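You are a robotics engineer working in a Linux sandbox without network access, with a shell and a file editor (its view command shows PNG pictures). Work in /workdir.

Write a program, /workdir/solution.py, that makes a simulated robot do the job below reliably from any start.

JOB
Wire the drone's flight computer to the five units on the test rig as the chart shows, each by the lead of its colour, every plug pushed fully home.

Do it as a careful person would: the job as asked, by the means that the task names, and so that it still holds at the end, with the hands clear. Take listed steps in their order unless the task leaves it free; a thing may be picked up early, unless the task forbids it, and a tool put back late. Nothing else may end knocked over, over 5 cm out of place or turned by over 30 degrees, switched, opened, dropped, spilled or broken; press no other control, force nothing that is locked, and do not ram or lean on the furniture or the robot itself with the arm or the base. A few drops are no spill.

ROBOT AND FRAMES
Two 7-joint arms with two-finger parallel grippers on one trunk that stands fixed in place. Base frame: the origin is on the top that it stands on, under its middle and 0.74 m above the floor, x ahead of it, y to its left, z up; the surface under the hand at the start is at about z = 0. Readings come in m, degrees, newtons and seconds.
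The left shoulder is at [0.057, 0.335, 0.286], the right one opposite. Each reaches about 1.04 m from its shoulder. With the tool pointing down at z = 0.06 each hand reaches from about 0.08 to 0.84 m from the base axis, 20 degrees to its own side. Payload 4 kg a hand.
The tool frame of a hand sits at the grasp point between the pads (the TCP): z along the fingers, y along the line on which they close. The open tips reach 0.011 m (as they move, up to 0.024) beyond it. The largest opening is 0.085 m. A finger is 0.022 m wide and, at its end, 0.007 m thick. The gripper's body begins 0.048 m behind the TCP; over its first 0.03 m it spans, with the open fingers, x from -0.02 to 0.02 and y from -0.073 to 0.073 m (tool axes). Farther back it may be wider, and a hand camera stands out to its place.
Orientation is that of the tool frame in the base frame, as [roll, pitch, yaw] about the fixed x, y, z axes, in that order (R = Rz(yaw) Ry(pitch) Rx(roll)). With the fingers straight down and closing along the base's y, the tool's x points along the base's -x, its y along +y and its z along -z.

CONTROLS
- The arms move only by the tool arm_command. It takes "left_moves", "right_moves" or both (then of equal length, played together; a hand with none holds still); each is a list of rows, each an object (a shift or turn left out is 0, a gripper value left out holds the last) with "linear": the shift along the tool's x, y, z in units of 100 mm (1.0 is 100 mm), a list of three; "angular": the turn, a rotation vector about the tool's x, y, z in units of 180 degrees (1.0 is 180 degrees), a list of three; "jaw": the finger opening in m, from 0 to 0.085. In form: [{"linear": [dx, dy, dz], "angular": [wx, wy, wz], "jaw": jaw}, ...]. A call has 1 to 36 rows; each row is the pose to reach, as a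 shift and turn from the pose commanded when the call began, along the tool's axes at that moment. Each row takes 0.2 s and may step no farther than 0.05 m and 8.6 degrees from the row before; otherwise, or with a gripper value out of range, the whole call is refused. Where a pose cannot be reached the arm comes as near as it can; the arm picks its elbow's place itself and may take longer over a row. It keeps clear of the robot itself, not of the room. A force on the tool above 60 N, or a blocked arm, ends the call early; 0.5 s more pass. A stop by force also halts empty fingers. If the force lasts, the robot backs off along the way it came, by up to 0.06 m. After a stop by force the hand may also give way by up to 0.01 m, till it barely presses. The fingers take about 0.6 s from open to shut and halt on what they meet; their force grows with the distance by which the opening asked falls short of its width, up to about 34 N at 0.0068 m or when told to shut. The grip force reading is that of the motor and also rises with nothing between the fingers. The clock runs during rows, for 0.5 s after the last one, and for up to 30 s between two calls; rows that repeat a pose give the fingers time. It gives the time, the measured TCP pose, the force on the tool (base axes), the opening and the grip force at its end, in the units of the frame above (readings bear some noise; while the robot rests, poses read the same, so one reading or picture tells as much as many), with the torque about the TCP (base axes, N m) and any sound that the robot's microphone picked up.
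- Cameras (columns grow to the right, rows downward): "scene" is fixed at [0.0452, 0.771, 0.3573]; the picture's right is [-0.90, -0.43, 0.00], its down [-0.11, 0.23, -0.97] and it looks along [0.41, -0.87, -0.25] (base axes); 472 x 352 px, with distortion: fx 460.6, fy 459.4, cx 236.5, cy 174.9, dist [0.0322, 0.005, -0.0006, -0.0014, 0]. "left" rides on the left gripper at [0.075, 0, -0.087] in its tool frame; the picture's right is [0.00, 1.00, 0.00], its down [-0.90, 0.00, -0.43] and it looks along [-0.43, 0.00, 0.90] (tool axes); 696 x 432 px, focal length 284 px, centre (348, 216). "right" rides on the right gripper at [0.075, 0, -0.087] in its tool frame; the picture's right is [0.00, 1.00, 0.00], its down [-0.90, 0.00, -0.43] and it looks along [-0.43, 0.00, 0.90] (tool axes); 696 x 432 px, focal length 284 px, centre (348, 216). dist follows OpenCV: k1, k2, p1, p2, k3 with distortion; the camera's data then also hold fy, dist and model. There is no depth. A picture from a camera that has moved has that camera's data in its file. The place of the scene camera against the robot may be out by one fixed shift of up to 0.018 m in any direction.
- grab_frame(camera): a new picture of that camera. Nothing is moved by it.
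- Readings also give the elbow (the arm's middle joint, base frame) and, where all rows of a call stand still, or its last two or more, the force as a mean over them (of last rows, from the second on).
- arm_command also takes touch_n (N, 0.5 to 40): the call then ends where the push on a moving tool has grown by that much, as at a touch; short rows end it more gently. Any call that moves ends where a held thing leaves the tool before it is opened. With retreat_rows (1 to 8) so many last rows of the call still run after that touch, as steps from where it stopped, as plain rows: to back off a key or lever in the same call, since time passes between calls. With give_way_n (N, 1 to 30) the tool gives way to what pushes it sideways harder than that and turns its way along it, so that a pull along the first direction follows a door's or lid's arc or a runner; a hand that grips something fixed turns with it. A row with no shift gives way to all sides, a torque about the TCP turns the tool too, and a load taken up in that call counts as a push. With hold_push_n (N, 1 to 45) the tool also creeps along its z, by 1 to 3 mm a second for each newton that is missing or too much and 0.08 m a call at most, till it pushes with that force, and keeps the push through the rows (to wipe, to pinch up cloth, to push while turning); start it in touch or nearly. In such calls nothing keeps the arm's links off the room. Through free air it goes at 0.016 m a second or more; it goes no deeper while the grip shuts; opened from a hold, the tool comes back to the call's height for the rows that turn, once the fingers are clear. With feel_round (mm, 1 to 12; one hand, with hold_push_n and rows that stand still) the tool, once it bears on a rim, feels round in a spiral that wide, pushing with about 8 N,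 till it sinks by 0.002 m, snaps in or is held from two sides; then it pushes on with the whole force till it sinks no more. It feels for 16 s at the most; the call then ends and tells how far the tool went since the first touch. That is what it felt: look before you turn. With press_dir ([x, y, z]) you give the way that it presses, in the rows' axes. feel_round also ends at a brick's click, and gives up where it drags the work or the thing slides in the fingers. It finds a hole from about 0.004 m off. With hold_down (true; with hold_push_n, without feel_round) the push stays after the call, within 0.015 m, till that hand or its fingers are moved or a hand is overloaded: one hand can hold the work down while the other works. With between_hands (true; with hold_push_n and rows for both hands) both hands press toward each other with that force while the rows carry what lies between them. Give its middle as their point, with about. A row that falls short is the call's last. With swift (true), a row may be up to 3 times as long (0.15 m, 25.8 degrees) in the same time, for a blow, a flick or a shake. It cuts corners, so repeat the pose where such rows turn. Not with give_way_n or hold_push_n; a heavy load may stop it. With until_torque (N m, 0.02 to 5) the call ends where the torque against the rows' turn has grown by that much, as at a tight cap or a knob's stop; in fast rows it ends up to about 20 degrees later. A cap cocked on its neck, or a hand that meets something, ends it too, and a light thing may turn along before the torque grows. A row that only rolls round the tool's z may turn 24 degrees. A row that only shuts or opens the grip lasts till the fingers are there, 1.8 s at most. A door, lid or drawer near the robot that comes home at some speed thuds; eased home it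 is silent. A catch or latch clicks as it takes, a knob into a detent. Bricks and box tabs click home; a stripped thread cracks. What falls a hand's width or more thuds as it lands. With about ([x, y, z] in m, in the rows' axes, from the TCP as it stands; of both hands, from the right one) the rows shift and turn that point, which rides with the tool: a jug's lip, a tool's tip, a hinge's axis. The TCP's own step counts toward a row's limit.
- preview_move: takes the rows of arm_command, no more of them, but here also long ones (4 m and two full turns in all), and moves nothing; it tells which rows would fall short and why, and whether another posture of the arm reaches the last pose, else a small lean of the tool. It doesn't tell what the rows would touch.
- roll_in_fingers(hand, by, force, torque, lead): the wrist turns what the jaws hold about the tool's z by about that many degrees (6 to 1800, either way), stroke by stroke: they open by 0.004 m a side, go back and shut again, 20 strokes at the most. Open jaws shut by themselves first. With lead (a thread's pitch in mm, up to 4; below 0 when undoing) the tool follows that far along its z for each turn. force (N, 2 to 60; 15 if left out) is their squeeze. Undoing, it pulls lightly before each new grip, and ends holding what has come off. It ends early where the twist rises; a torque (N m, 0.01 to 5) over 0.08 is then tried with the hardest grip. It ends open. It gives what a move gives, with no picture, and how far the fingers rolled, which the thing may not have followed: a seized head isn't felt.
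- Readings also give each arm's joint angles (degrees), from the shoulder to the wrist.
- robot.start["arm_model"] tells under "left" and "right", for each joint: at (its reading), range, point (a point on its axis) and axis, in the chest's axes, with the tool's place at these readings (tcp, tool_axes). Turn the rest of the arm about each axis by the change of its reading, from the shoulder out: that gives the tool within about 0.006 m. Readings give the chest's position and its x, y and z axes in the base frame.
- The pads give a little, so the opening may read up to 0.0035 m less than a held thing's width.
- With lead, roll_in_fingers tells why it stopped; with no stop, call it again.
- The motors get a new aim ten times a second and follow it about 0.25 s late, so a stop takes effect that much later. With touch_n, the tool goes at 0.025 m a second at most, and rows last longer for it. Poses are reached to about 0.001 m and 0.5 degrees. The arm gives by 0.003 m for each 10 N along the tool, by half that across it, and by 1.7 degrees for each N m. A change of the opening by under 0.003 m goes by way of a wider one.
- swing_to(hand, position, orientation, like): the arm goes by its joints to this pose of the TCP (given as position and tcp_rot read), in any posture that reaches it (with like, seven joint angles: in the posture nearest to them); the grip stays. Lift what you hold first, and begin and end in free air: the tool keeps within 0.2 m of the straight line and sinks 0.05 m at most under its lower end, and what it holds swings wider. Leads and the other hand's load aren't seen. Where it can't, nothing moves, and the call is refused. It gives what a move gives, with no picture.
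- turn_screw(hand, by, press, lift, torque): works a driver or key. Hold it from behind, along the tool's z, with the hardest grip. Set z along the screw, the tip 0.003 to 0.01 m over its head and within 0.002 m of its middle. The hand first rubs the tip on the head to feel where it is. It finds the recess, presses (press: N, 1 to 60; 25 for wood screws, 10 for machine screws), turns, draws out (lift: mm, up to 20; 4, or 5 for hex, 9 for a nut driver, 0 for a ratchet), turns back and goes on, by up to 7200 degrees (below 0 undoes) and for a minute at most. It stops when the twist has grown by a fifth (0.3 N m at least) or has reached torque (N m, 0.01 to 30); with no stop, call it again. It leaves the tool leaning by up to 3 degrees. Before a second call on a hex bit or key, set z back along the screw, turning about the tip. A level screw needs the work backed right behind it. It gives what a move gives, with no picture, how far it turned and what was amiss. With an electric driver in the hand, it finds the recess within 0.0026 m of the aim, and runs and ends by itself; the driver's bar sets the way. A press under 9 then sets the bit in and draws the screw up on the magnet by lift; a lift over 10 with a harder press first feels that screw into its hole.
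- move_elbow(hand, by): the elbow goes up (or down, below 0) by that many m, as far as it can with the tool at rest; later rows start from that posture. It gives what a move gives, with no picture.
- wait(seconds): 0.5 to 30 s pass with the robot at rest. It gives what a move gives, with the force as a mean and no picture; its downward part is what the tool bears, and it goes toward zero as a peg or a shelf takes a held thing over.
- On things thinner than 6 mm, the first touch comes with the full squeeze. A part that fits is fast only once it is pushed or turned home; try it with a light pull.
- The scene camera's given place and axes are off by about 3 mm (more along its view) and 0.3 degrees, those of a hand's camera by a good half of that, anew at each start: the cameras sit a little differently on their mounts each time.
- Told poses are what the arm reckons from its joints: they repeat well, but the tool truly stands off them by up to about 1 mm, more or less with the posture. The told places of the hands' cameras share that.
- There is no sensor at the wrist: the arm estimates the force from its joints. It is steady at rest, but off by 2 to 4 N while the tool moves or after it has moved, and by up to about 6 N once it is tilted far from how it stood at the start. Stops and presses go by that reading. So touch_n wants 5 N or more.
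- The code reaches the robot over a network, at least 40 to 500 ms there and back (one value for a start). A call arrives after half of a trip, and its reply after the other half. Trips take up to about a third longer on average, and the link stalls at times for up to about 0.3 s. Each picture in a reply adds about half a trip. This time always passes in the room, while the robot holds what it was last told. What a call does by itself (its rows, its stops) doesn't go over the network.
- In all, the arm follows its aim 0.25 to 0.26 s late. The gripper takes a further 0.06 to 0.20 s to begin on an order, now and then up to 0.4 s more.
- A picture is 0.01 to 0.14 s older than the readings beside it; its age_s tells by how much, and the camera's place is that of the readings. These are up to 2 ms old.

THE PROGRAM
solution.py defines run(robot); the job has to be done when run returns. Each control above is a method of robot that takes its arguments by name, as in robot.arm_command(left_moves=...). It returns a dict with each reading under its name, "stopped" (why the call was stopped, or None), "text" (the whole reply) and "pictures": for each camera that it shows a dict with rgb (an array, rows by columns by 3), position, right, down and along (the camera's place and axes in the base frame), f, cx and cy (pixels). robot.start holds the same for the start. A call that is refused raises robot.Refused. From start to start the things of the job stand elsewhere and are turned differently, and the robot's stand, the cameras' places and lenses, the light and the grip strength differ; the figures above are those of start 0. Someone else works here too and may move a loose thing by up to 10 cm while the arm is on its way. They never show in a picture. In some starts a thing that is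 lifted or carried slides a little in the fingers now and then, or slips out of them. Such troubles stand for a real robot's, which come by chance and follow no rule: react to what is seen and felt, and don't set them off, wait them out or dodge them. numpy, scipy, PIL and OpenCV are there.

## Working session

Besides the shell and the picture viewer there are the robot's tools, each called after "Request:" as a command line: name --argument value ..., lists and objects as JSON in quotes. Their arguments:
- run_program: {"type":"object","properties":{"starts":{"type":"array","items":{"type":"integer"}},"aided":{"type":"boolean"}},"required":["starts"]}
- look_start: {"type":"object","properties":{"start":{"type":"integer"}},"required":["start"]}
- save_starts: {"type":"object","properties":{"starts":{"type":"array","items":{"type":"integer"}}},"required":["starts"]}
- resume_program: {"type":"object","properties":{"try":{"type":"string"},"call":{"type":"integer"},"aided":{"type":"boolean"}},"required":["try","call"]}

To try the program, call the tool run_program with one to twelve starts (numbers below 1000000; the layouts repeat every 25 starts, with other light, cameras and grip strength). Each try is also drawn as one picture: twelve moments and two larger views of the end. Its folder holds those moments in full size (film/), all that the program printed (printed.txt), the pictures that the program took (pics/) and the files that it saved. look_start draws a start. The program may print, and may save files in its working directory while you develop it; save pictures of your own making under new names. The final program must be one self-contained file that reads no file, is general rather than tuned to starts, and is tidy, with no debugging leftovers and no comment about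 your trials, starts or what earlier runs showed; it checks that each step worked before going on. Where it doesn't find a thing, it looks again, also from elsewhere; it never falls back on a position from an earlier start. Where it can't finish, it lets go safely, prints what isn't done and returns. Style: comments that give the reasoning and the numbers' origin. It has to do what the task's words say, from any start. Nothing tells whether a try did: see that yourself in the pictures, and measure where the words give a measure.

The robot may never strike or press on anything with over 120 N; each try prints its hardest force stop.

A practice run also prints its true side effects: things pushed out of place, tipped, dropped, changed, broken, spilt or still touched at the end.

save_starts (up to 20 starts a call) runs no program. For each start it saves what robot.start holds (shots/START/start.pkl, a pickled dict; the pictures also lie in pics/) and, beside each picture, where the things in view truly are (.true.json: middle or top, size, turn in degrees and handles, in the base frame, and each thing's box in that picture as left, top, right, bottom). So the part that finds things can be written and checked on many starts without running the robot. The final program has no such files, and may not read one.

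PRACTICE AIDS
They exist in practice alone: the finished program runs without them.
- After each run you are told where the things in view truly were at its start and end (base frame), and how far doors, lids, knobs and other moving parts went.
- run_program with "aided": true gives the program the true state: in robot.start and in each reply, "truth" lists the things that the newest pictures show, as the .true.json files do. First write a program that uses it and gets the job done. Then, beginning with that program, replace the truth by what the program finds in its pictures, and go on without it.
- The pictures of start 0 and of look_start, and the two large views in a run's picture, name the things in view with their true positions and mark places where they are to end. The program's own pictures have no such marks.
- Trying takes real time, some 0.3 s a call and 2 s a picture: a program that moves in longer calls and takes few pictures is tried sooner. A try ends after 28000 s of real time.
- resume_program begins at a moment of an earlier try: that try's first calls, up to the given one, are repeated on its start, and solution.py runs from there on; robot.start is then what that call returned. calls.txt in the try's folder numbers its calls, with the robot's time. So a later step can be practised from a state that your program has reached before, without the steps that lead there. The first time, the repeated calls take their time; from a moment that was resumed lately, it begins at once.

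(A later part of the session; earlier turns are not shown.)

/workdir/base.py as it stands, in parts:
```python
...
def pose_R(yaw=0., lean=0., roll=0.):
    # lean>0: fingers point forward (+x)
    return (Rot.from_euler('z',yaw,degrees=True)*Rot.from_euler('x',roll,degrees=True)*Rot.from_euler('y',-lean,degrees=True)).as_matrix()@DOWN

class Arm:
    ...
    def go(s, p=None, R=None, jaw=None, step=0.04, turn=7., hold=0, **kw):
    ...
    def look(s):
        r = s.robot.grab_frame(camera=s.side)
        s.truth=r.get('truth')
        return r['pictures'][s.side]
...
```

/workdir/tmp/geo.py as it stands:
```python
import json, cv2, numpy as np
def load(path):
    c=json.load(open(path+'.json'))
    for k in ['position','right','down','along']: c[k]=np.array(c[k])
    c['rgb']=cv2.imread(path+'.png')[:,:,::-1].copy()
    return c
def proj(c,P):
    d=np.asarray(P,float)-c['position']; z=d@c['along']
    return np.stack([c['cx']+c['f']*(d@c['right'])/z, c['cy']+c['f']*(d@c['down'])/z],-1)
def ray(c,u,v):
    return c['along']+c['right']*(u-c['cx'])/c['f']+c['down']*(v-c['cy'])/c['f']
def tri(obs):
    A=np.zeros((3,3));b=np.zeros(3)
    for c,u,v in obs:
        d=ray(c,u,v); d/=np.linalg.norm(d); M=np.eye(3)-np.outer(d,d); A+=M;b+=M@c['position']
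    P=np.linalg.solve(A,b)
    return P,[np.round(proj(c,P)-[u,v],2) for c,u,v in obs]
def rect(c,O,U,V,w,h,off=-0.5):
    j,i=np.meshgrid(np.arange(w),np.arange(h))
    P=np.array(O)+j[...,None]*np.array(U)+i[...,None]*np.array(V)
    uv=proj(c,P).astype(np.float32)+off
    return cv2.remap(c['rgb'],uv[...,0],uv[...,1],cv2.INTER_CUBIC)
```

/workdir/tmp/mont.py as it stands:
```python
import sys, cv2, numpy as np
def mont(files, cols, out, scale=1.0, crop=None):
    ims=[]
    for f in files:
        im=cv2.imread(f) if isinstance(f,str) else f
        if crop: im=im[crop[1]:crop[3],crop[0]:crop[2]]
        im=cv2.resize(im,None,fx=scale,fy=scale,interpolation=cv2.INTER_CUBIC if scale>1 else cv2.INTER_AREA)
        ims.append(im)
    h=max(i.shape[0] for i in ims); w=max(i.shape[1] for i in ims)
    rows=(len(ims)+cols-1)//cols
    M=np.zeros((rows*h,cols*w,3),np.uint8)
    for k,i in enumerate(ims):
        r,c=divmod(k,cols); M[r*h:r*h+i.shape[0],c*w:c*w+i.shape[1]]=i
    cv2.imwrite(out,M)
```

Request:
run_program --starts '[0]' --aided true

```text
start 0: the program ran to its end; ended at 346 s after 282 calls; force stops 0; side effects: none; picture: runs/007_start0/film.png
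truly, at the start (base frame, m): blue lead middle [0.244, 0.122, 0.004]; blue plug middle [0.367, 0.095, 0.005], turned -110.0 degrees; blue plug middle [0.331, 0.062, 0.005], turned -104.0 degrees; white lead middle [0.303, -0.273, 0.003]; white plug middle [0.419, -0.249, 0.005], turned -92.0 degrees; white plug middle [0.417, -0.305, 0.005], turned -92.0 degrees; green lead middle [0.236, 0.185, 0.002]; green plug middle [0.326, 0.258, 0.005], turned -63.0 degrees; green plug middle [0.35, 0.208, 0.005], turned -68.0 degrees; yellow lead middle [0.296, -0.064, 0.003]; yellow plug middle [0.406, -0.017, 0.007], turned -80.0 degrees; yellow plug middle [0.416, -0.072, 0.007], turned -80.0 degrees; red lead middle [0.226, -0.143, 0.003]; red plug middle [0.344, -0.146, 0.006], turned -105.0 degrees; red plug middle [0.329, -0.2, 0.006], turned -105.0 degrees; wiring chart middle [0.664, -0.02, 0.133], turned -90.0 degrees
truly, at the end (base frame, m): blue lead middle [0.308, 0.066, 0.011]; blue plug middle [0.404, 0.108, 0.005], turned -90.0 degrees; blue plug middle [0.434, 0.058, 0.036], turned -90.0 degrees; white lead middle [0.309, -0.288, 0.003]; white plug middle [0.419, -0.249, 0.005], turned -92.0 degrees; white plug middle [0.427, -0.304, 0.005], turned -83.0 degrees; green lead middle [0.306, 0.083, 0.013]; green plug middle [0.331, 0.253, 0.005], turned -22.0 degrees; green plug middle [0.434, -0.01, 0.036], turned -90.0 degrees; yellow lead middle [0.328, -0.171, 0.011]; yellow plug middle [0.408, -0.022, 0.007], turned -43.0 degrees; yellow plug middle [0.437, -0.27, 0.036], turned -90.0 degrees; red lead middle [0.292, -0.299, 0.011]; red plug middle [0.338, -0.161, 0.006], turned -44.0 degrees; red plug middle [0.434, -0.365, 0.036], turned -90.0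 degrees; wiring chart middle [0.664, -0.02, 0.133], turned -90.0 degrees
truly, parts that move: stapler arm turns from 0 (shut) to 9 (open) degrees: -0 at the start, -0 to -0 on the way, -0 at the end
T [ 0.4235 -0.0095  0.0568]
(0, 0) start [ 0.2  0.5 -0.2] end [4.6 0.4 0.4] F [-8.8 -0.1  2.4] pitch -0.4 []
(1.2, 0) start [0.6 1.6 0. ] end [ 4.4  1.8 -0.1] F [-10.2   0.2   2.2] pitch -0.5 []
(2, 0) start [0.3 2.2 0.2] end [3.8 2.6 0.2] F [-10.5   0.5   1.5] pitch -0.5 []
(3, 0) start [0.4 3.  0. ] end [3.8 3.8 0.2] F [-10.3   0.3   1.3] pitch -0.5 []
(-1.2, 0) start [ 0.1 -0.7  0. ] end [ 5.8 -0.3  0.4] F [-8.7  0.4  1.9] pitch -0.3 []
(-2, 0) start [ 0.  -1.6 -0.2] end [ 5.7 -1.1  0.4] F [-7.8  0.2  1.8] pitch -0.3 []
(-3, 0) start [ 0.1 -2.9 -0.3] end [ 5.6 -1.2  0.3] F [-8.2  0.4  1.9] pitch -0.3 []
(0, 1.2) start [0.1 0.7 1.1] end [5.  0.2 0.4] F [-8.8  0.  -0.5] pitch -0.5 []
(0, 2) start [-0.1  0.2  1.8] end [5.  0.1 1.1] F [-7.6  0.1  1. ] pitch -0.5 []
(0, 3) start [-0.3  0.6  2.8] end [4.5 0.5 1.8] F [-9.4  0.1  8. ] pitch -0.6 []
(0, -1.2) start [ 0.1  0.  -1.2] end [ 4.2  0.7 -1.3] F [-9.3 -1.7  1.7] pitch -0.5 []
(0, -2) start [-0.5  0.2 -2.7] end [ 4.2  0.7 -2.2] F [-9.7 -0.6  1.1] pitch -0.4 []
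(0, -3) start [-0.1 -0.1 -3.6] end [ 4.1  0.9 -2.9] F [-10.   -0.6   0.9] pitch -0.5 []
5 [4.3 0.5 0.5] F [-4.2  0.8  0.3] pitch 0.0 [] [([0.428, -0.009, 0.036], -90.0, 87)]
7 [4.6 0.4 1. ] F [-7.5 -0.4  3.1] pitch -0.1 [] [([0.428, -0.009, 0.037], -90.0, 89)]
9 [5.3 0.2 1. ] F [-10.2  -0.8   3.9] pitch -0.3 [] [([0.429, -0.009, 0.037], -90.0, 88)]
11 [6.4 0.1 0.8] F [-11.6  -1.5   4.3] pitch -0.4 [] [([0.43, -0.01, 0.037], -90.0, 88)]
13 [ 7.1 -0.2  0.8] F [-13.8  -2.2   4.8] pitch -0.5 [] [([0.43, -0.01, 0.037], -90.0, 88)]
15 [10.3 -0.3  0.9] F [-11.6  -1.5   4. ] pitch -0.4 ['heard: snap'] [([0.434, -0.01, 0.037], -90.0, 88)]
17 [10.3 -0.2  1. ] F [-14.5  -2.8   5. ] pitch -0.5 [] [([0.434, -0.01, 0.037], -90.0, 88)]
19 [10.4 -0.2  1. ] F [-18.4  -3.8   5.9] pitch -0.7 [] [([0.434, -0.01, 0.037], -90.0, 88)]
21 [10.6 -0.1  1.1] F [-21.6  -4.    7. ] pitch -1.0 [] [([0.434, -0.01, 0.037], -90.0, 88)]
23 [10.7 -0.1  1.1] F [-24.9  -4.4   7.9] pitch -1.2 [] [([0.434, -0.01, 0.037], -89.0, 87)]
25 [10.8 -0.1  1.2] F [-26.7  -3.8   8.1] pitch -1.3 [] [([0.434, -0.01, 0.037], -89.0, 87)]
27 [10.8 -0.1  1.2] F [-29.6  -5.7   9.9] pitch -1.6 [] [([0.434, -0.01, 0.037], -89.0, 87)]
relax 339.7 [ 0.4338 -0.0097  0.0576] err [-0.5 -0.1 -0.4] [179.9, 0.0, -179.8] F [-4.7  0.3 -0.3] w 0.014 None []
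pull 2 [-0.1  0.1 -0.1] [ 0.8  0.2 -0.8] []
pull 4 [-0.3  0.1 -0.1] [ 4.7  0.8 -1.9] []
[([0.331, 0.253, 0.005], -22.0, 90), ([0.434, -0.01, 0.036], -90.0, 89)]
```

```bash
cd /workdir; d=$(ls -d runs/* | tail -1); cat $d/printed.txt | tr -s ' '; ls $d/pics/*png | xargs -n1 basename | tr '\n' ' '
```

```text
== red [([0.422, -0.364, 0.036], -90.0, 90, [0.03, 0.042])] T [ 0.4215 -0.3645 0.0553]
(0, 0) start [ 0.3 0.4 -0.1] end [ 6.5 -0.9 -0.4] F [-6.6 -0.7 -0.2] pitch -0.5 []
(1.2, 0) start [0. 1.2 0.1] end [ 6.1 -0.5 -0.5] F [-6.9 -2.3 2.5] pitch -0.4 []
(2, 0) start [-0.1 2.3 -0.2] end [ 6.1 -0.4 -0.6] F [-6.9 -2.8 0.8] pitch -0.4 []
(3, 0) start [-0.1 3.3 -0.7] end [ 4. 3.1 -0.5] F [-11.1 0.7 0.8] pitch -0.8 []
(-1.2, 0) start [ 0.2 -0.4 -0.1] end [ 6.1 -0.9 -0.2] F [-7.2 3.5 1.7] pitch -0.4 []
(-2, 0) start [-0.1 -1.3 -0.4] end [ 6.2 -1. -0.3] F [-5.6 2.8 -1.1] pitch -0.5 []
(-3, 0) start [ 0. -2.8 -0.1] end [ 6.1 -1. -0.5] F [-6.1 4.2 1.9] pitch -0.4 []
(0, 1.2) start [0.1 0.4 0.9] end [ 6.9 -0.7 -0.1] F [-5.9 0.1 -0.6] pitch -0.5 []
(0, 2) start [0.1 0. 2.3] end [ 6. -0.8 -0.2] F [-5.4 -1.5 -2.3] pitch -0.6 []
(0, 3) start [-0.1 0.3 3. ] end [ 6.4 -0.7 0.2] F [-4.8 0.3 -3.7] pitch -0.7 []
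(0, -1.2) start [-0.1 0.3 -1.5] end [ 6.6 -0.6 -0.1] F [-7.4 -0.5 4.2] pitch -0.2 []
(0, -2) start [-0.2 0. -2.4] end [ 4.6 -0.2 -1.9] F [-9.1 0.5 2.5] pitch -0.6 []
(0, -3) start [-0.4 0.6 -3.3] end [ 3.9 0.4 -3.3] F [-9.6 1.1 0.9] pitch -0.8 []
5 [ 4.8 -0.5 -0.2] F [-3.3 0.3 0.6] pitch -0.2 [] [([0.426, -0.365, 0.036], -90.0, 89)]
7 [ 5.5 -1. 0.2] F [-4.2 0.2 1. ] pitch -0.3 [] [([0.427, -0.365, 0.036], -90.0, 89)]
9 [ 6. -0.9 0.2] F [-6.2 -0.3 1.7] pitch -0.4 [] [([0.427, -0.365, 0.036], -90.0, 89)]
11 [ 7.5 -0.7 0.1] F [-7.7 0.5 2.5] pitch -0.5 [] [([0.429, -0.365, 0.036], -90.0, 89)]
13 [ 8.3 -0.7 0.1] F [-9.4 0. 3.3] pitch -0.6 [] [([0.429, -0.365, 0.037], -90.0, 89)]
15 [ 9.1 -0.6 0.4] F [-12.1 0.4 3.9] pitch -0.7 [] [([0.43, -0.365, 0.037], -90.0, 89)]
17 [12.9 -0.7 -0.1] F [-9.7 0.4 2.9] pitch -0.6 ['heard: snap'] [([0.434, -0.365, 0.036], -90.0, 89)]
19 [13. -0.7 0. ] F [-12.7 0.7 4.3] pitch -0.7 [] [([0.434, -0.365, 0.036], -90.0, 89)]
21 [13.1 -0.7 0. ] F [-16.2 1.1 5.5] pitch -0.9 [] [([0.434, -0.365, 0.037], -90.0, 88)]
23 [13.1 -0.7 0.1] F [-18.9 -0.2 6.3] pitch -1.1 [] [([0.434, -0.365, 0.037], -90.0, 88)]
25 [13.2 -0.7 0.1] F [-21.4 0.5 7.2] pitch -1.3 [] [([0.434, -0.365, 0.037], -90.0, 88)]
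27 [13.2 -0.7 0.2] F [-25.1 0.4 8.7] pitch -1.5 [] [([0.434, -0.365, 0.037], -90.0, 88)]
29 [13.4 -0.7 0.2] F [-29.4 0.5 10.2] pitch -1.8 [] [([0.434, -0.365, 0.037], -90.0, 88)]
relax 81.3 [ 0.4344 -0.3652 0.0549] err [-0.5 0. -0.6] [-180.0, -0.2, 179.9] F [-3.1 0.8 -0.2] w 0.012 None []
pull 2 [-0.1 0. -0.1] [ 1.7 0.4 -1.1] []
pull 4 [-0.2 0. -0.2] [ 5.4 -0.2 -2.6] []
[([0.338, -0.161, 0.006], -44.0, 90), ([0.434, -0.365, 0.036], -90.0, 90)]
== yellow [([0.42, -0.269, 0.035], -90.0, 90, [0.028, 0.041])] T [ 0.4205 -0.2695 0.0552]
(0, 0) start [ 0.8 0.5 -0.4] end [ 8.4 -0.6 0.5] F [-3.8 -1.6 1.5] pitch -0.3 []
(1.2, 0) start [ 0.1 1.8 -0.2] end [ 5.4 1.1 -0.8] F [-7. 1. 1.] pitch -0.7 []
(2, 0) start [ 1.1 2.2 -0.7] end [ 5.5 2.1 -1.3] F [-8.4 1. 0.8] pitch -0.6 []
(3, 0) start [ 0.4 3.3 -0.3] end [ 5.1 3.1 -0.6] F [-7.9 1. 1.1] pitch -0.7 []
(-1.2, 0) start [ 0.3 -0.6 -0.2] end [ 8.4 -1.2 0.5] F [-4.1 0.2 1.1] pitch -0.3 []
(-2, 0) start [ 0.2 -1.7 -0.4] end [ 8.4 -1. 0.5] F [-4.6 0.7 0.2] pitch -0.2 []
(-3, 0) start [ 0.5 -2.5 -0.4] end [ 5.3 -2.9 -0.9] F [-8.9 1.3 1.2] pitch -0.6 []
(0, 1.2) start [0.2 0.2 0.9] end [ 8.3 -0.4 0.6] F [-3.9 1.3 -1.7] pitch -0.4 []
(0, 2) start [0.4 0.7 1.7] end [ 8.2 -0.5 0.6] F [-3.5 0.9 -2.6] pitch -0.5 []
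(0, 3) start [0.1 0.5 2.6] end [ 8.4 -0.5 0.9] F [-3.2 -0.2 -3. ] pitch -0.5 []
(0, -1.2) start [ 0.8 0.1 -1. ] end [ 6.7 0. -0.9] F [-6.1 0.3 2.7] pitch -0.5 []
(0, -2) start [ 0.5 0.1 -2.3] end [ 5.8 -0.1 -1.8] F [-6.3 1. 2.1] pitch -0.4 []
(0, -3) start [ 0.1 0.5 -3.2] end [ 5.5 0. -4. ] F [-7.7 2. 1.9] pitch -0.7 []
5 [ 5.6 0.3 -0.3] F [-0.7 1.1 -0.4] pitch -0.1 [] [([0.425, -0.269, 0.035], -90.0, 89)]
7 [6.3 0.1 0.8] F [-2.8 -0.7 2.4] pitch -0.1 [] [([0.426, -0.269, 0.036], -90.0, 89)]
9 [ 8.1 -0.3 0.7] F [-3.3 -0.8 3.4] pitch -0.1 [] [([0.427, -0.27, 0.036], -90.0, 89)]
11 [10.4 -0.3 0.5] F [-4.3 -2. 3.9] pitch -0.2 [] [([0.429, -0.27, 0.036], -90.0, 89)]
13 [11.3 -0.3 1. ] F [-5.3 -1.4 4. ] pitch -0.2 [] [([0.43, -0.27, 0.036], -90.0, 89)]
15 [12.4 -0.5 0.9] F [-7.9 -0.6 4.9] pitch -0.3 [] [([0.431, -0.27, 0.036], -90.0, 89)]
17 [13. -0.3 0.8] F [-9.2 -1. 5.6] pitch -0.5 [] [([0.432, -0.27, 0.037], -90.0, 89)]
19 [15.7 -0.4 0.7] F [-9.4 -1.3 5.5] pitch -0.5 [] [([0.435, -0.27, 0.036], -90.0, 89)]
21 [17. -0.4 0.8] F [-9.3 -1. 5. ] pitch -0.5 ['heard: snap'] [([0.436, -0.27, 0.036], -90.0, 89)]
23 [17.8 -0.5 0.9] F [-12.2 -0.9 5.7] pitch -0.6 [] [([0.437, -0.27, 0.036], -90.0, 89)]
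25 [17.9 -0.5 1. ] F [-15.3 -1.8 6.8] pitch -0.8 [] [([0.437, -0.27, 0.037], -90.0, 88)]
27 [18.1 -0.5 1.1] F [-19.2 -1.6 8.1] pitch -1.1 [] [([0.437, -0.27, 0.037], -90.0, 88)]
29 [18.1 -0.5 1.1] F [-21. -0.9 8.8] pitch -1.2 [] [([0.437, -0.27, 0.037], -90.0, 88)]
31 [18.2 -0.5 1.2] F [-24.7 -1.2 10.3] pitch -1.4 [] [([0.437, -0.27, 0.037], -90.0, 88)]
relax 169.4 [ 0.4383 -0.27 0.056 ] err [-0.4 0. -0.4] [-179.9, -0.2, -179.9] F [-2.7 -0.8 0.7] w 0.0149 None []
pull 2 [-0.1 0. -0.1] [ 2. -1. -0.7] []
pull 4 [-0.2 0. -0.1] [ 5.7 -1.3 -1.9] []
[([0.408, -0.022, 0.007], -43.0, 90), ([0.437, -0.27, 0.036], -90.0, 89)]
== blue [([0.422, 0.058, 0.036], -90.0, 89, [0.031, 0.041])] T [0.4215 0.0585 0.0566]
(0, 0) start [ 0.2 -0.2 0. ] end [5.9 0. 0.4] F [-7.8 -0.8 2.1] pitch -0.4 []
(1.2, 0) start [0.1 1.9 0. ] end [ 4. 1.7 -0.4] F [-10. -1.1 1.5] pitch -0.6 []
(2, 0) start [-0.2 2.1 0.3] end [3.9 2.8 0.8] F [-9.8 -0.4 1.4] pitch -0.6 []
(3, 0) start [0.3 3.1 0. ] end [3.7 3.9 0.1] F [-9.3 0.8 1.9] pitch -0.6 []
(-1.2, 0) start [-0.4 -1.3 0.1] end [ 6.1 -0.7 0.2] F [-6.6 -0.3 0.7] pitch -0.3 []
(-2, 0) start [ 0.4 -2.2 -0.4] end [ 6.2 -0.7 0.3] F [-5.5 0.4 0.2] pitch -0.4 []
(-3, 0) start [ 0.4 -2.5 -0.5] end [ 3.9 -2.3 -0.3] F [-8.7 -0.2 0.8] pitch -0.6 []
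(0, 1.2) start [-0.1 0.5 1.3] end [6.1 0.1 0.3] F [-5.4 0.2 -1.4] pitch -0.5 []
(0, 2) start [ 0.4 -0.1 2.3] end [ 6.1 -0.1 0.5] F [-6. -1.1 -1.3] pitch -0.5 []
(0, 3) start [0.5 0.3 2.7] end [4.1 0.6 3. ] F [-10.1 -1.5 1.3] pitch -0.6 []
(0, -1.2) start [-0.6 -0.3 -1.1] end [6.1 0.1 0.4] F [-7.9 -1.9 3.3] pitch -0.2 []
(0, -2) start [ 0.5 0.3 -2. ] end [ 5. 0.6 -1.1] F [-7.3 -1.4 1.7] pitch -0.4 []
(0, -3) start [ 0.8 0. -2.6] end [ 4. 0.7 -3.1] F [-8.2 0.1 0.6] pitch -0.5 []
5 [ 4.4 0.4 -0.3] F [-3.2 1.9 -0.2] pitch -0.1 [] [([0.426, 0.059, 0.036], -90.0, 90)]
7 [5.7 0. 0. ] F [-4.8 1.3 0.2] pitch -0.2 [] [([0.427, 0.058, 0.036], -90.0, 89)]
9 [6.2 0.1 0. ] F [-7.2 0.4 1.1] pitch -0.3 [] [([0.428, 0.058, 0.036], -90.0, 89)]
11 [ 7.3 -0.3 0.1] F [-8.3 -0.1 1.5] pitch -0.5 [] [([0.429, 0.058, 0.036], -90.0, 89)]
13 [ 7.8 -0.4 0.2] F [-10. 0.2 2.4] pitch -0.5 [] [([0.429, 0.058, 0.036], -90.0, 89)]
15 [ 8.6 -0.1 0.1] F [-11.5 -1. 3.4] pitch -0.7 [] [([0.43, 0.058, 0.036], -90.0, 89)]
17 [12.5 -0.2 0.2] F [-9.8 -0.9 3.2] pitch -0.6 ['heard: snap'] [([0.434, 0.058, 0.036], -90.0, 89)]
19 [12.7 -0.2 0.2] F [-12.2 -1.6 3.7] pitch -0.7 [] [([0.434, 0.058, 0.036], -90.0, 89)]
21 [12.8 -0.2 0.3] F [-15.8 -2.8 4.7] pitch -0.9 [] [([0.434, 0.058, 0.036], -90.0, 89)]
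23 [12.9 -0.2 0.3] F [-17.3 -2.5 4.9] pitch -1.0 [] [([0.434, 0.058, 0.036], -90.0, 89)]
25 [13. -0.2 0.4] F [-20.3 -2.7 5.4] pitch -1.2 [] [([0.434, 0.058, 0.037], -90.0, 88)]
27 [13.1 0.1 0.3] F [-23.4 -4.1 6.3] pitch -1.4 [] [([0.434, 0.058, 0.037], -90.0, 88)]
29 [13.2 0.1 0.3] F [-26.8 -6. 7.5] pitch -1.6 [] [([0.434, 0.058, 0.037], -90.0, 88)]
31 [13.2 0.1 0.3] F [-28.7 -5.7 7.9] pitch -1.7 [] [([0.434, 0.058, 0.037], -90.0, 88)]
relax 255.0 [0.4341 0.0585 0.0565] err [-0.6 -0.1 -0.4] [-179.9, -0.2, 180.0] F [-3.9 1.6 0.3] w 0.0168 None []
pull 2 [ 0. -0.1 0.1] [ 1.2 1.4 -0.2] []
pull 4 [-0.1 -0.1 0. ] [ 5. 1.5 -1.1] []
[([0.403, 0.107, 0.005], -90.0, 90), ([0.434, 0.058, 0.036], -90.0, 90)]
== green [([0.424, -0.009, 0.036], -90.0, 90, [0.031, 0.04])] T [ 0.4235 -0.0095 0.0568]
(0, 0) start [ 0.2 0.5 -0.2] end [4.6 0.4 0.4] F [-8.8 -0.1 2.4] pitch -0.4 []
(1.2, 0) start [0.6 1.6 0. ] end [ 4.4 1.8 -0.1] F [-10.2 0.2 2.2] pitch -0.5 []
(2, 0) start [0.3 2.2 0.2] end [3.8 2.6 0.2] F [-10.5 0.5 1.5] pitch -0.5 []
(3, 0) start [0.4 3. 0. ] end [3.8 3.8 0.2] F [-10.3 0.3 1.3] pitch -0.5 []
(-1.2, 0) start [ 0.1 -0.7 0. ] end [ 5.8 -0.3 0.4] F [-8.7 0.4 1.9] pitch -0.3 []
(-2, 0) start [ 0. -1.6 -0.2] end [ 5.7 -1.1 0.4] F [-7.8 0.2 1.8] pitch -0.3 []
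(-3, 0) start [ 0.1 -2.9 -0.3] end [ 5.6 -1.2 0.3] F [-8.2 0.4 1.9] pitch -0.3 []
(0, 1.2) start [0.1 0.7 1.1] end [5. 0.2 0.4] F [-8.8 0. -0.5] pitch -0.5 []
(0, 2) start [-0.1 0.2 1.8] end [5. 0.1 1.1] F [-7.6 0.1 1. ] pitch -0.5 []
(0, 3) start [-0.3 0.6 2.8] end [4.5 0.5 1.8] F [-9.4 0.1 8. ] pitch -0.6 []
(0, -1.2) start [ 0.1 0. -1.2] end [ 4.2 0.7 -1.3] F [-9.3 -1.7 1.7] pitch -0.5 []
(0, -2) start [-0.5 0.2 -2.7] end [ 4.2 0.7 -2.2] F [-9.7 -0.6 1.1] pitch -0.4 []
(0, -3) start [-0.1 -0.1 -3.6] end [ 4.1 0.9 -2.9] F [-10. -0.6 0.9] pitch -0.5 []
5 [4.3 0.5 0.5] F [-4.2 0.8 0.3] pitch 0.0 [] [([0.428, -0.009, 0.036], -90.0, 87)]
7 [4.6 0.4 1. ] F [-7.5 -0.4 3.1] pitch -0.1 [] [([0.428, -0.009, 0.037], -90.0, 89)]
9 [5.3 0.2 1. ] F [-10.2 -0.8 3.9] pitch -0.3 [] [([0.429, -0.009, 0.037], -90.0, 88)]
11 [6.4 0.1 0.8] F [-11.6 -1.5 4.3] pitch -0.4 [] [([0.43, -0.01, 0.037], -90.0, 88)]
13 [ 7.1 -0.2 0.8] F [-13.8 -2.2 4.8] pitch -0.5 [] [([0.43, -0.01, 0.037], -90.0, 88)]
15 [10.3 -0.3 0.9] F [-11.6 -1.5 4. ] pitch -0.4 ['heard: snap'] [([0.434, -0.01, 0.037], -90.0, 88)]
17 [10.3 -0.2 1. ] F [-14.5 -2.8 5. ] pitch -0.5 [] [([0.434, -0.01, 0.037], -90.0, 88)]
19 [10.4 -0.2 1. ] F [-18.4 -3.8 5.9] pitch -0.7 [] [([0.434, -0.01, 0.037], -90.0, 88)]
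21 [10.6 -0.1 1.1] F [-21.6 -4. 7. ] pitch -1.0 [] [([0.434, -0.01, 0.037], -90.0, 88)]
23 [10.7 -0.1 1.1] F [-24.9 -4.4 7.9] pitch -1.2 [] [([0.434, -0.01, 0.037], -89.0, 87)]
25 [10.8 -0.1 1.2] F [-26.7 -3.8 8.1] pitch -1.3 [] [([0.434, -0.01, 0.037], -89.0, 87)]
27 [10.8 -0.1 1.2] F [-29.6 -5.7 9.9] pitch -1.6 [] [([0.434, -0.01, 0.037], -89.0, 87)]
relax 339.7 [ 0.4338 -0.0097 0.0576] err [-0.5 -0.1 -0.4] [179.9, 0.0, -179.8] F [-4.7 0.3 -0.3] w 0.014 None []
pull 2 [-0.1 0.1 -0.1] [ 0.8 0.2 -0.8] []
pull 4 [-0.3 0.1 -0.1] [ 4.7 0.8 -1.9] []
[([0.331, 0.253, 0.005], -22.0, 90), ([0.434, -0.01, 0.036], -90.0, 89)]
000_left.png 000_right.png 000_scene.png 003_right.png 012_right.png 086_right.png 088_right.png 097_right.png 169_right.png 171_right.png 179_right.png 247_right.png 249_right.png 257_right.png 321_right.png 
```

```bash
cd /workdir/tmp; cat > rough.py <<'E'
from geo import *
import pickle
def onplane(c,u,v,z):
    d=c['along']+np.multiply.outer((u-c['cx'])/c['f'],c['right'])+np.multiply.outer((v-c['cy'])/c['f'],c['down'])
    return c['position']+d*((z-c['position'][2])/d[...,2])[...,None]
for i in range(25):
    s=pickle.load(open(f'../shots/{i}/start.pkl','rb')); c=s['pictures']['right']
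    hsv=cv2.cvtColor(c['rgb'],cv2.COLOR_RGB2HSV)
    m=((hsv[...,0]>=6)&(hsv[...,0]<=15)&(hsv[...,1]>150)&(hsv[...,2]>90)).astype(np.uint8)
    m=cv2.morphologyEx(m,cv2.MORPH_OPEN,np.ones((5,5)))
    n,lab,st,ce=cv2.connectedComponentsWithStats(m); k=1+np.argmax(st[1:,4])
    v,u=np.nonzero(lab==k); P=onplane(c,u+.5,v+.5,0.06)
    ch=[t for t in json.load(open(f'../shots/{i}/pics/000_right.true.json'))['things'] if 'chart' in t['name']][0]['centre']
    tab=np.median(c['rgb'][20:120,100:600].reshape(-1,3),0)
    print(i,np.round(np.percentile(P[:,0],[1,99]),3),np.round(np.percentile(P[:,1],[1,99]),3),ch[:2],'orange',np.median(c['rgb'][lab==k],0),'table',tab, round(tab[0]/tab[1],2), round(tab[2]/tab[1],2))
E
python3 rough.py
```

```text
0 [0.437 0.515] [-0.202 -0.145] [0.664, -0.02] orange [170.  86.  48.] table [163. 152. 126.] 1.07 0.83
1 [0.44  0.517] [-0.251 -0.195] [0.656, -0.092] orange [192.  98.  53.] table [184. 164. 129.] 1.12 0.79
2 [0.439 0.516] [-0.154 -0.096] [0.659, 0.038] orange [191.  89.  49.] table [212. 185. 149.] 1.15 0.81
3 [0.436 0.514] [-0.203 -0.146] [0.653, -0.024] orange [178.  88.  50.] table [174. 158. 132.] 1.1 0.84
4 [0.445 0.518] [-0.256 -0.198] [0.655, -0.081] orange [175.  84.  46.] table [162. 145. 119.] 1.12 0.82
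5 [0.432 0.515] [-0.154 -0.098] [0.664, 0.03] orange [170.  88.  49.] table [152. 140. 119.] 1.09 0.85
6 [0.433 0.519] [-0.106 -0.048] [0.662, 0.039] orange [171.  84.  44.] table [156. 140. 115.] 1.11 0.82
7 [0.441 0.516] [-0.204 -0.148] [0.655, -0.057] orange [177.  90.  54.] table [188. 170. 140.] 1.11 0.82
8 [0.441 0.52 ] [-0.203 -0.145] [0.657, 0.04] orange [167.  86.  48.] table [176. 159. 123.] 1.11 0.77
9 [0.398 0.466] [-0.205 -0.148] [0.614, -0.02] orange [153.  80.  51.] table [145. 134. 113.] 1.08 0.84
10 [0.447 0.517] [-0.205 -0.147] [0.658, -0.036] orange [206. 105.  60.] table [197. 177. 145.] 1.11 0.82
11 [0.435 0.521] [-0.158 -0.101] [0.652, 0.042] orange [196. 104.  53.] table [176. 162. 131.] 1.09 0.81
12 [0.39  0.466] [-0.256 -0.199] [0.607, -0.055] orange [152.  77.  45.] table [149. 142. 123.] 1.05 0.87
13 [0.399 0.467] [-0.202 -0.145] [0.614, -0.02] orange [192. 101.  58.] table [181. 162. 125.] 1.12 0.77
14 [0.45  0.518] [-0.254 -0.197] [0.662, -0.02] orange [221. 120.  76.] table [213. 203. 173.] 1.05 0.85
15 [0.398 0.465] [-0.204 -0.148] [0.609, -0.03] orange [153.  82.  52.] table [151. 140. 115.] 1.08 0.82
16 [0.398 0.469] [-0.305 -0.248] [0.602, -0.101] orange [177.  85.  42.] table [168. 152. 123.] 1.11 0.81
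17 [0.399 0.468] [-0.256 -0.199] [0.6, -0.087] orange [196.  99.  58.] table [181. 165. 136.] 1.1 0.82
18 [0.436 0.518] [-0.203 -0.145] [0.667, -0.046] orange [165.  81.  41.] table [181. 158. 125.] 1.15 0.79
19 [0.441 0.516] [-0.202 -0.146] [0.651, -0.092] orange [193.  96.  55.] table [195. 176. 145.] 1.11 0.82
20 [0.388 0.467] [-0.256 -0.199] [0.61, -0.101] orange [156.  76.  40.] table [152. 141. 115.] 1.08 0.82
21 [0.441 0.516] [-0.152 -0.096] [0.651, 0.012] orange [181.  91.  52.] table [182. 168. 142.] 1.08 0.85
22 [0.442 0.517] [-0.154 -0.096] [0.655, 0.031] orange [172.  88.  53.] table [176. 162. 132.] 1.09 0.81
23 [0.439 0.515] [-0.205 -0.148] [0.653, -0.003] orange [166.  83.  47.] table [170. 151. 121.] 1.13 0.8
24 [0.442 0.519] [-0.307 -0.25 ] [0.649, -0.118] orange [178.  91.  52.] table [173. 164. 145.] 1.05 0.88
```

```bash
cd /workdir; cat base.py > solution.py; cat >> solution.py <<'E'
def onplane(c,u,v,z):
    d=c['along']+np.multiply.outer((u-c['cx'])/c['f'],c['right'])+np.multiply.outer((v-c['cy'])/c['f'],c['down'])
    return c['position']+d*((z-c['position'][2])/d[...,2])[...,None]
def rough(c):
    hsv=cv2.cvtColor(c['rgb'],cv2.COLOR_RGB2HSV)
    m=((hsv[...,0]>=6)&(hsv[...,0]<=15)&(hsv[...,1]>150)&(hsv[...,2]>90)).astype(np.uint8)
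    m=cv2.morphologyEx(m,cv2.MORPH_OPEN,np.ones((5,5)))
    n,lab,st,ce=cv2.connectedComponentsWithStats(m); k=1+np.argmax(st[1:,4])
    v,u=np.nonzero(lab==k); P=onplane(c,u+.5,v+.5,0.06)
    return np.percentile(P[:,0],99)-0.067, np.percentile(P[:,1],[1,99]).mean()+0.165
def run(robot):
    L=Arm(robot,'left'); R=Arm(robot,'right'); D=[]
    def snap(A,tag):
        c=A.look(); D.append(dict(tag=tag,side=A.side,pic=c,p=A.p,R=A.R,w=A.w,truth=A.truth,q=A.r[A.side+'_joint angles']))
        if np.linalg.norm(A.p-A.pc)>0.003: print('short',tag,A.p,A.pc)
        return c
    fx,yc=rough(robot.start['pictures']['right'])
    PARK={'left':[0.33,0.48,0.3],'right':[0.33,-0.48,0.3]}
    L.go([0.35,yc+0.2,0.22],pose_R(0,-20)); R.go([0.35,yc-0.2,0.22],pose_R(0,-20))
    snap(L,'survey'); snap(R,'survey')
    T=[t for t in D[0]['truth']+D[1]['truth'] if 'plug' in t['name']]
    for A,B,ys,cols in ((R,L,(0,-0.165,-0.26,-0.355),('white','red','yellow')),(L,R,(0,0.16,0.29),('blue','green'))):
        B.go(PARK[B.side],pose_R())
        for dy in ys:
            A.go([fx-0.045,yc+dy,0.085],pose_R(),jaw=0.085); snap(A,'rig')
        for col in cols:
            t=[t for t in T if t['name'].startswith(col)][0]
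            A.go([t['centre'][0],t['centre'][1],0.085],pose_R(t['yaw']+90),jaw=0.032); snap(A,'hover')
    r=robot.preview_move(left_moves=[{'angular':[0,0,0.6]},{'linear':[2,0,0],'angular':[0,0,0.6]}]); print(r)if False else print({k:v for k,v in r.items() if k!='truth'})
    pickle.dump(D,open('data.pkl','wb'))
E
```

```text
(no output)
```

Request:
run_program --starts '[5,12,16,20]' --aided true

```text
start 5: the program ran to its end; ended at 40 s after 31 calls; force stops 0; side effects: none; picture: runs/008_start5/film.png
truly, at the start (base frame, m): blue lead middle [0.197, 0.146, 0.003]; blue plug middle [0.296, 0.21, 0.005], turned -71.0 degrees; blue plug middle [0.314, 0.157, 0.005], turned -71.0 degrees; white lead middle [0.234, -0.168, 0.003]; white plug middle [0.348, -0.196, 0.005], turned -117.0 degrees; white plug middle [0.322, -0.246, 0.005], turned -117.0 degrees; green lead middle [0.305, 0.372, 0.002]; green plug middle [0.414, 0.411, 0.005], turned -84.0 degrees; green plug middle [0.42, 0.355, 0.005], turned -84.0 degrees; yellow lead middle [0.304, 0.08, 0.003]; yellow plug middle [0.405, 0.144, 0.007], turned -71.0 degrees; yellow plug middle [0.423, 0.091, 0.007], turned -71.0 degrees; red lead middle [0.193, 0.016, 0.003]; red plug middle [0.303, -0.026, 0.006], turned -125.0 degrees; red plug middle [0.271, -0.072, 0.006], turned -125.0 degrees; wiring chart middle [0.664, 0.03, 0.133], turned -90.0 degrees
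truly, at the end (base frame, m): blue lead middle [0.197, 0.146, 0.003]; blue plug middle [0.296, 0.21, 0.005], turned -71.0 degrees; blue plug middle [0.314, 0.157, 0.005], turned -71.0 degrees; white lead middle [0.234, -0.168, 0.003]; white plug middle [0.348, -0.196, 0.005], turned -117.0 degrees; white plug middle [0.322, -0.246, 0.005], turned -117.0 degrees; green lead middle [0.305, 0.372, 0.002]; green plug middle [0.414, 0.411, 0.005], turned -84.0 degrees; green plug middle [0.42, 0.355, 0.005], turned -84.0 degrees; yellow lead middle [0.304, 0.08, 0.003]; yellow plug middle [0.405, 0.144, 0.007], turned -71.0 degrees; yellow plug middle [0.423, 0.091, 0.007], turned -71.0 degrees; red lead middle [0.193, 0.016, 0.003]; red plug middle [0.303, -0.026, 0.006], turned -125.0 degrees; red plug middle [0.271, -0.072, 0.006], turned -125.0 degrees
{'stopped': None, 'text': 'left hand would fall short: row 1, 2 (row 1: joint 6, 7 at its end (1 is at the shoulder); short by 0.001 m and 38.0 degrees; no clear posture reaches the last pose from here; it does with the tool turned by [3.0, 15.0, 0.0] degrees about the base axes)', 'left hand would fall short': 'row 1, 2 (row 1: joint 6, 7 at its end (1 is at the shoulder); short by 0.001 m and 38.0 degrees; no clear posture reaches the last pose from here; it does with the tool turned by [3.0, 15.0, 0.0] degrees about the base axes)', 'pictures': {}}

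start 12: the program ran to its end; ended at 42 s after 31 calls; force stops 0; side effects: none; picture: runs/008_start12/film.png
truly, at the start (base frame, m): blue lead middle [0.191, 0.133, 0.003]; blue plug middle [0.309, 0.136, 0.005], turned -102.0 degrees; blue plug middle [0.297, 0.082, 0.005], turned -102.0 degrees; white lead middle [0.215, -0.342, 0.003]; white plug middle [0.332, -0.325, 0.005], turned -96.0 degrees; white plug middle [0.326, -0.381, 0.005], turned -96.0 degrees; green lead middle [0.259, 0.318, 0.002]; green plug middle [0.366, 0.272, 0.005], turned -127.0 degrees; green plug middle [0.332, 0.228, 0.005], turned -127.0 degrees; yellow lead middle [0.189, -0.022, 0.003]; yellow plug middle [0.302, 0.018, 0.007], turned -84.0 degrees; yellow plug middle [0.307, -0.038, 0.007], turned -84.0 degrees; red lead middle [0.245, -0.151, 0.003]; red plug middle [0.363, -0.161, 0.006], turned -109.0 degrees; red plug middle [0.344, -0.214, 0.006], turned -109.0 degrees; wiring chart middle [0.607, -0.055, 0.133], turned -90.0 degrees
truly, at the end (base frame, m): blue lead middle [0.191, 0.133, 0.003]; blue plug middle [0.309, 0.136, 0.005], turned -102.0 degrees; blue plug middle [0.297, 0.082, 0.005], turned -102.0 degrees; white lead middle [0.215, -0.342, 0.003]; white plug middle [0.332, -0.325, 0.005], turned -96.0 degrees; white plug middle [0.326, -0.381, 0.005], turned -96.0 degrees; green lead middle [0.259, 0.318, 0.002]; green plug middle [0.366, 0.272, 0.005], turned -127.0 degrees; green plug middle [0.332, 0.228, 0.005], turned -127.0 degrees; yellow lead middle [0.189, -0.022, 0.003]; yellow plug middle [0.302, 0.018, 0.007], turned -84.0 degrees; yellow plug middle [0.307, -0.038, 0.007], turned -84.0 degrees; red lead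 middle [0.245, -0.151, 0.003]; red plug middle [0.363, -0.161, 0.006], turned -109.0 degrees; red plug middle [0.344, -0.214, 0.006], turned -109.0 degrees; sticky notes middle [0.63, 0.43, 0.005], turned -98.0 degrees
truly, parts that move: stapler arm turns from 0 (shut) to 9 (open) degrees: -0 at the start, -0 to -0 on the way, -0 at the end
short hover [ 0.3299 -0.0624  0.0852] [0.302 0.018 0.085]
{'stopped': None, 'text': 'left hand would fall short: row 1, 2 (row 1: joint 6, 7 at its end (1 is at the shoulder); short by 0.001 m and 48.0 degrees; no clear posture reaches the last pose from here; it does with the tool turned by [-15.0, 3.0, 0.0] degrees about the base axes)', 'left hand would fall short': 'row 1, 2 (row 1: joint 6, 7 at its end (1 is at the shoulder); short by 0.001 m and 48.0 degrees; no clear posture reaches the last pose from here; it does with the tool turned by [-15.0, 3.0, 0.0] degrees about the base axes)', 'pictures': {}}

start 16: the program ran to its end; ended at 40 s after 31 calls; force stops 0; side effects: none; picture: runs/008_start16/film.png
truly, at the start (base frame, m): blue lead middle [0.173, 0.062, 0.003]; blue plug middle [0.283, 0.02, 0.005], turned -125.0 degrees; blue plug middle [0.251, -0.026, 0.005], turned -125.0 degrees; white lead middle [0.237, -0.274, 0.003]; white plug middle [0.354, -0.289, 0.005], turned -111.0 degrees; white plug middle [0.334, -0.341, 0.005], turned -111.0 degrees; green lead middle [0.184, 0.194, 0.002]; green plug middle [0.289, 0.244, 0.005], turned -79.0 degrees; green plug middle [0.3, 0.189, 0.005], turned -79.0 degrees; yellow lead middle [0.198, -0.181, 0.004]; yellow plug middle [0.309, -0.144, 0.007], turned -84.0 degrees; yellow plug middle [0.316, -0.2, 0.007], turned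 -84.0 degrees; red lead middle [0.125, -0.124, 0.003]; red plug middle [0.24, -0.103, 0.006], turned -93.0 degrees; red plug middle [0.237, -0.159, 0.006], turned -93.0 degrees; wiring chart middle [0.602, -0.101, 0.133], turned -89.0 degrees
truly, at the end (base frame, m): blue lead middle [0.173, 0.062, 0.003]; blue plug middle [0.283, 0.02, 0.005], turned -125.0 degrees; blue plug middle [0.251, -0.026, 0.005], turned -125.0 degrees; white lead middle [0.237, -0.274, 0.003]; white plug middle [0.354, -0.289, 0.005], turned -111.0 degrees; white plug middle [0.334, -0.341, 0.005], turned -111.0 degrees; green lead middle [0.184, 0.194, 0.002]; green plug middle [0.289, 0.244, 0.005], turned -79.0 degrees; green plug middle [0.3, 0.189, 0.005], turned -79.0 degrees; yellow lead middle [0.198, -0.181, 0.004]; yellow plug middle [0.309, -0.144, 0.007], turned -84.0 degrees; yellow plug middle [0.316, -0.2, 0.007], turned -84.0 degrees; red lead middle [0.125, -0.124, 0.003]; red plug middle [0.24, -0.103, 0.006], turned -93.0 degrees; red plug middle [0.237, -0.159, 0.006], turned -93.0 degrees; sticky notes middle [0.63, 0.38, 0.005], turned -98.0 degrees
truly, parts that move: stapler arm turns from 0 (shut) to 9 (open) degrees: -0 at the start, -0 to -0 on the way, -0 at the end
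{'stopped': None, 'text': 'left hand would fall short: row 2 (row 2: joint 4 at its end (1 is at the shoulder); short by 0.151 m and 0.0 degrees; no clear posture reaches the last pose from here; it does with the tool turned by [4.0, 30.0, 0.0] degrees about the base axes)', 'left hand would fall short': 'row 2 (row 2: joint 4 at its end (1 is at the shoulder); short by 0.151 m and 0.0 degrees; no clear posture reaches the last pose from here; it does with the tool turned by [4.0, 30.0, 0.0] degrees about the base axes)', 'pictures': {}}

start 20: the program ran to its end; ended at 34 s after 31 calls; force stops 0; side effects: none; picture: runs/008_start20/film.png
truly, at the start (base frame, m): blue lead middle [0.258, 0.069, 0.003]; blue plug middle [0.34, 0.154, 0.005], turned -58.0 degrees; blue plug middle [0.37, 0.106, 0.005], turned -58.0 degrees; white lead middle [0.241, -0.219, 0.003]; white plug middle [0.358, -0.213, 0.005], turned -101.0 degrees; white plug middle [0.348, -0.268, 0.005], turned -101.0 degrees; green lead middle [0.249, 0.332, 0.002]; green plug middle [0.364, 0.31, 0.005], turned -115.0 degrees; green plug middle [0.34, 0.259, 0.005], turned -115.0 degrees; yellow lead middle [0.229, -0.074, 0.003]; yellow plug middle [0.346, -0.081, 0.007], turned -103.0 degrees; yellow plug middle [0.334, -0.136, 0.007], turned -103.0 degrees; red lead middle [0.133, -0.15, 0.003]; red plug middle [0.247, -0.121, 0.006], turned -89.0 degrees; red plug middle [0.248, -0.176, 0.006], turned -92.0 degrees; wiring chart middle [0.61, -0.101, 0.133], turned -89.0 degrees
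truly, at the end (base frame, m): blue lead middle [0.258, 0.069, 0.003]; blue plug middle [0.34, 0.154, 0.005], turned -58.0 degrees; blue plug middle [0.37, 0.106, 0.005], turned -58.0 degrees; white lead middle [0.241, -0.219, 0.003]; white plug middle [0.358, -0.213, 0.005], turned -101.0 degrees; white plug middle [0.348, -0.268, 0.005], turned -101.0 degrees; green lead middle [0.249, 0.332, 0.002]; green plug middle [0.364, 0.31, 0.005], turned -115.0 degrees; green plug middle [0.34, 0.259, 0.005], turned -115.0 degrees; yellow lead middle [0.229, -0.074, 0.003]; yellow plug middle [0.346, -0.081, 0.007], turned -103.0 degrees; yellow plug middle [0.334, -0.136, 0.007], turned -103.0 degrees; red lead middle [0.133, -0.15, 0.003]; red plug middle [0.247, -0.121, 0.006], turned -89.0 degrees; red plug middle [0.248, -0.176, 0.006], turned -92.0 degrees; sticky notes middle [0.63, 0.43, 0.005], turned -98.0 degrees
truly, parts that move: stapler arm turns from 0 (shut) to 9 (open) degrees: -0 at the start, -0 to -0 on the way, -0 at the end
{'stopped': None, 'text': 'left hand would fall short: row 1, 2 (row 1: joint 6, 7 at its end (1 is at the shoulder); short by 0.001 m and 41.0 degrees; no clear posture reaches the last pose from here; it does with the tool turned by [-11.0, 10.0, 0.0] degrees about the base axes)', 'left hand would fall short': 'row 1, 2 (row 1: joint 6, 7 at its end (1 is at the shoulder); short by 0.001 m and 41.0 degrees; no clear posture reaches the last pose from here; it does with the tool turned by [-11.0, 10.0, 0.0] degrees about the base axes)', 'pictures': {}}
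```

```bash
cd /workdir; ls -d runs/*; d=$(ls -d runs/* | tail -1); ls $d
```

```text
runs/002_start1
runs/004_start0
runs/005_start0
runs/006_start0
runs/007_start0
runs/008_start12
runs/008_start16
runs/008_start20
runs/008_start5
calls.txt
data.pkl
film
film.png
pics
printed.txt
solution.py
```

```bash
cd /workdir/tmp; python3 -c "
import pickle,numpy as np
from mont import *
D=pickle.load(open('../runs/008_start12/data.pkl','rb'))
for d in D: print(d['tag'],d['side'],d['p'],d['q'])
ims=[]
for s in (12,16,20):
    D=pickle.load(open(f'../runs/008_start{s}/data.pkl','rb'))
    ims+=[D[i]['pic']['rgb'][::-1,::-1,::-1] for i in (0,1,2)]
ims+=[D[i]['pic']['rgb'][::-1,::-1,::-1] for i in (4,6,8)]
mont(ims,3,'m1.png')
"
```

```text
survey left [0.3501 0.138  0.2208] [4.0, 27.2, -31.7, 96.1, 2.8, 76.9, 144.2]
survey right [ 0.3496 -0.2616  0.2198] [138.3, -45.0, 95.9, 105.7, 30.3, 86.7, 127.2]
rig right [ 0.3544 -0.0621  0.0848] [175.5, -57.2, 104.1, 114.9, 63.4, 65.8, 79.7]
rig right [ 0.3543 -0.2284  0.0845] [145.9, -55.1, 97.4, 130.9, 66.1, 62.9, 91.4]
rig right [ 0.3541 -0.3228  0.0853] [127.0, -57.2, 93.5, 133.8, 67.1, 65.6, 105.3]
rig right [ 0.3545 -0.4175  0.085 ] [109.7, -60.5, 91.9, 131.6, 68.1, 69.4, 123.3]
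hover right [ 0.3316 -0.3244  0.0857] [125.7, -54.7, 93.3, 137.6, 66.6, 62.8, 97.4]
hover right [ 0.3624 -0.1607  0.0845] [159.0, -52.8, 103.5, 124.6, 63.1, 60.2, 69.4]
hover right [ 0.3299 -0.0624  0.0852] [175.2, -64.9, 94.0, 118.7, 69.3, 74.7, 64.4]
rig left [ 0.3548 -0.0613  0.0861] [25.7, 48.3, -46.2, 94.1, 40.7, 55.6, 93.6]
rig left [0.3547 0.0973 0.0852] [4.5, 38.7, -48.8, 116.5, 42.3, 44.1, 100.6]
rig left [0.3543 0.2273 0.0852] [-18.8, 33.8, -51.5, 128.0, 44.3, 38.0, 115.1]
hover left [0.3094 0.1363 0.0846] [-0.4, 35.0, -52.7, 127.1, 45.7, 39.6, 106.7]
hover left [0.3661 0.2715 0.0848] [-34.2, 42.6, -66.4, 127.8, 56.5, 48.4, 146.9]
```

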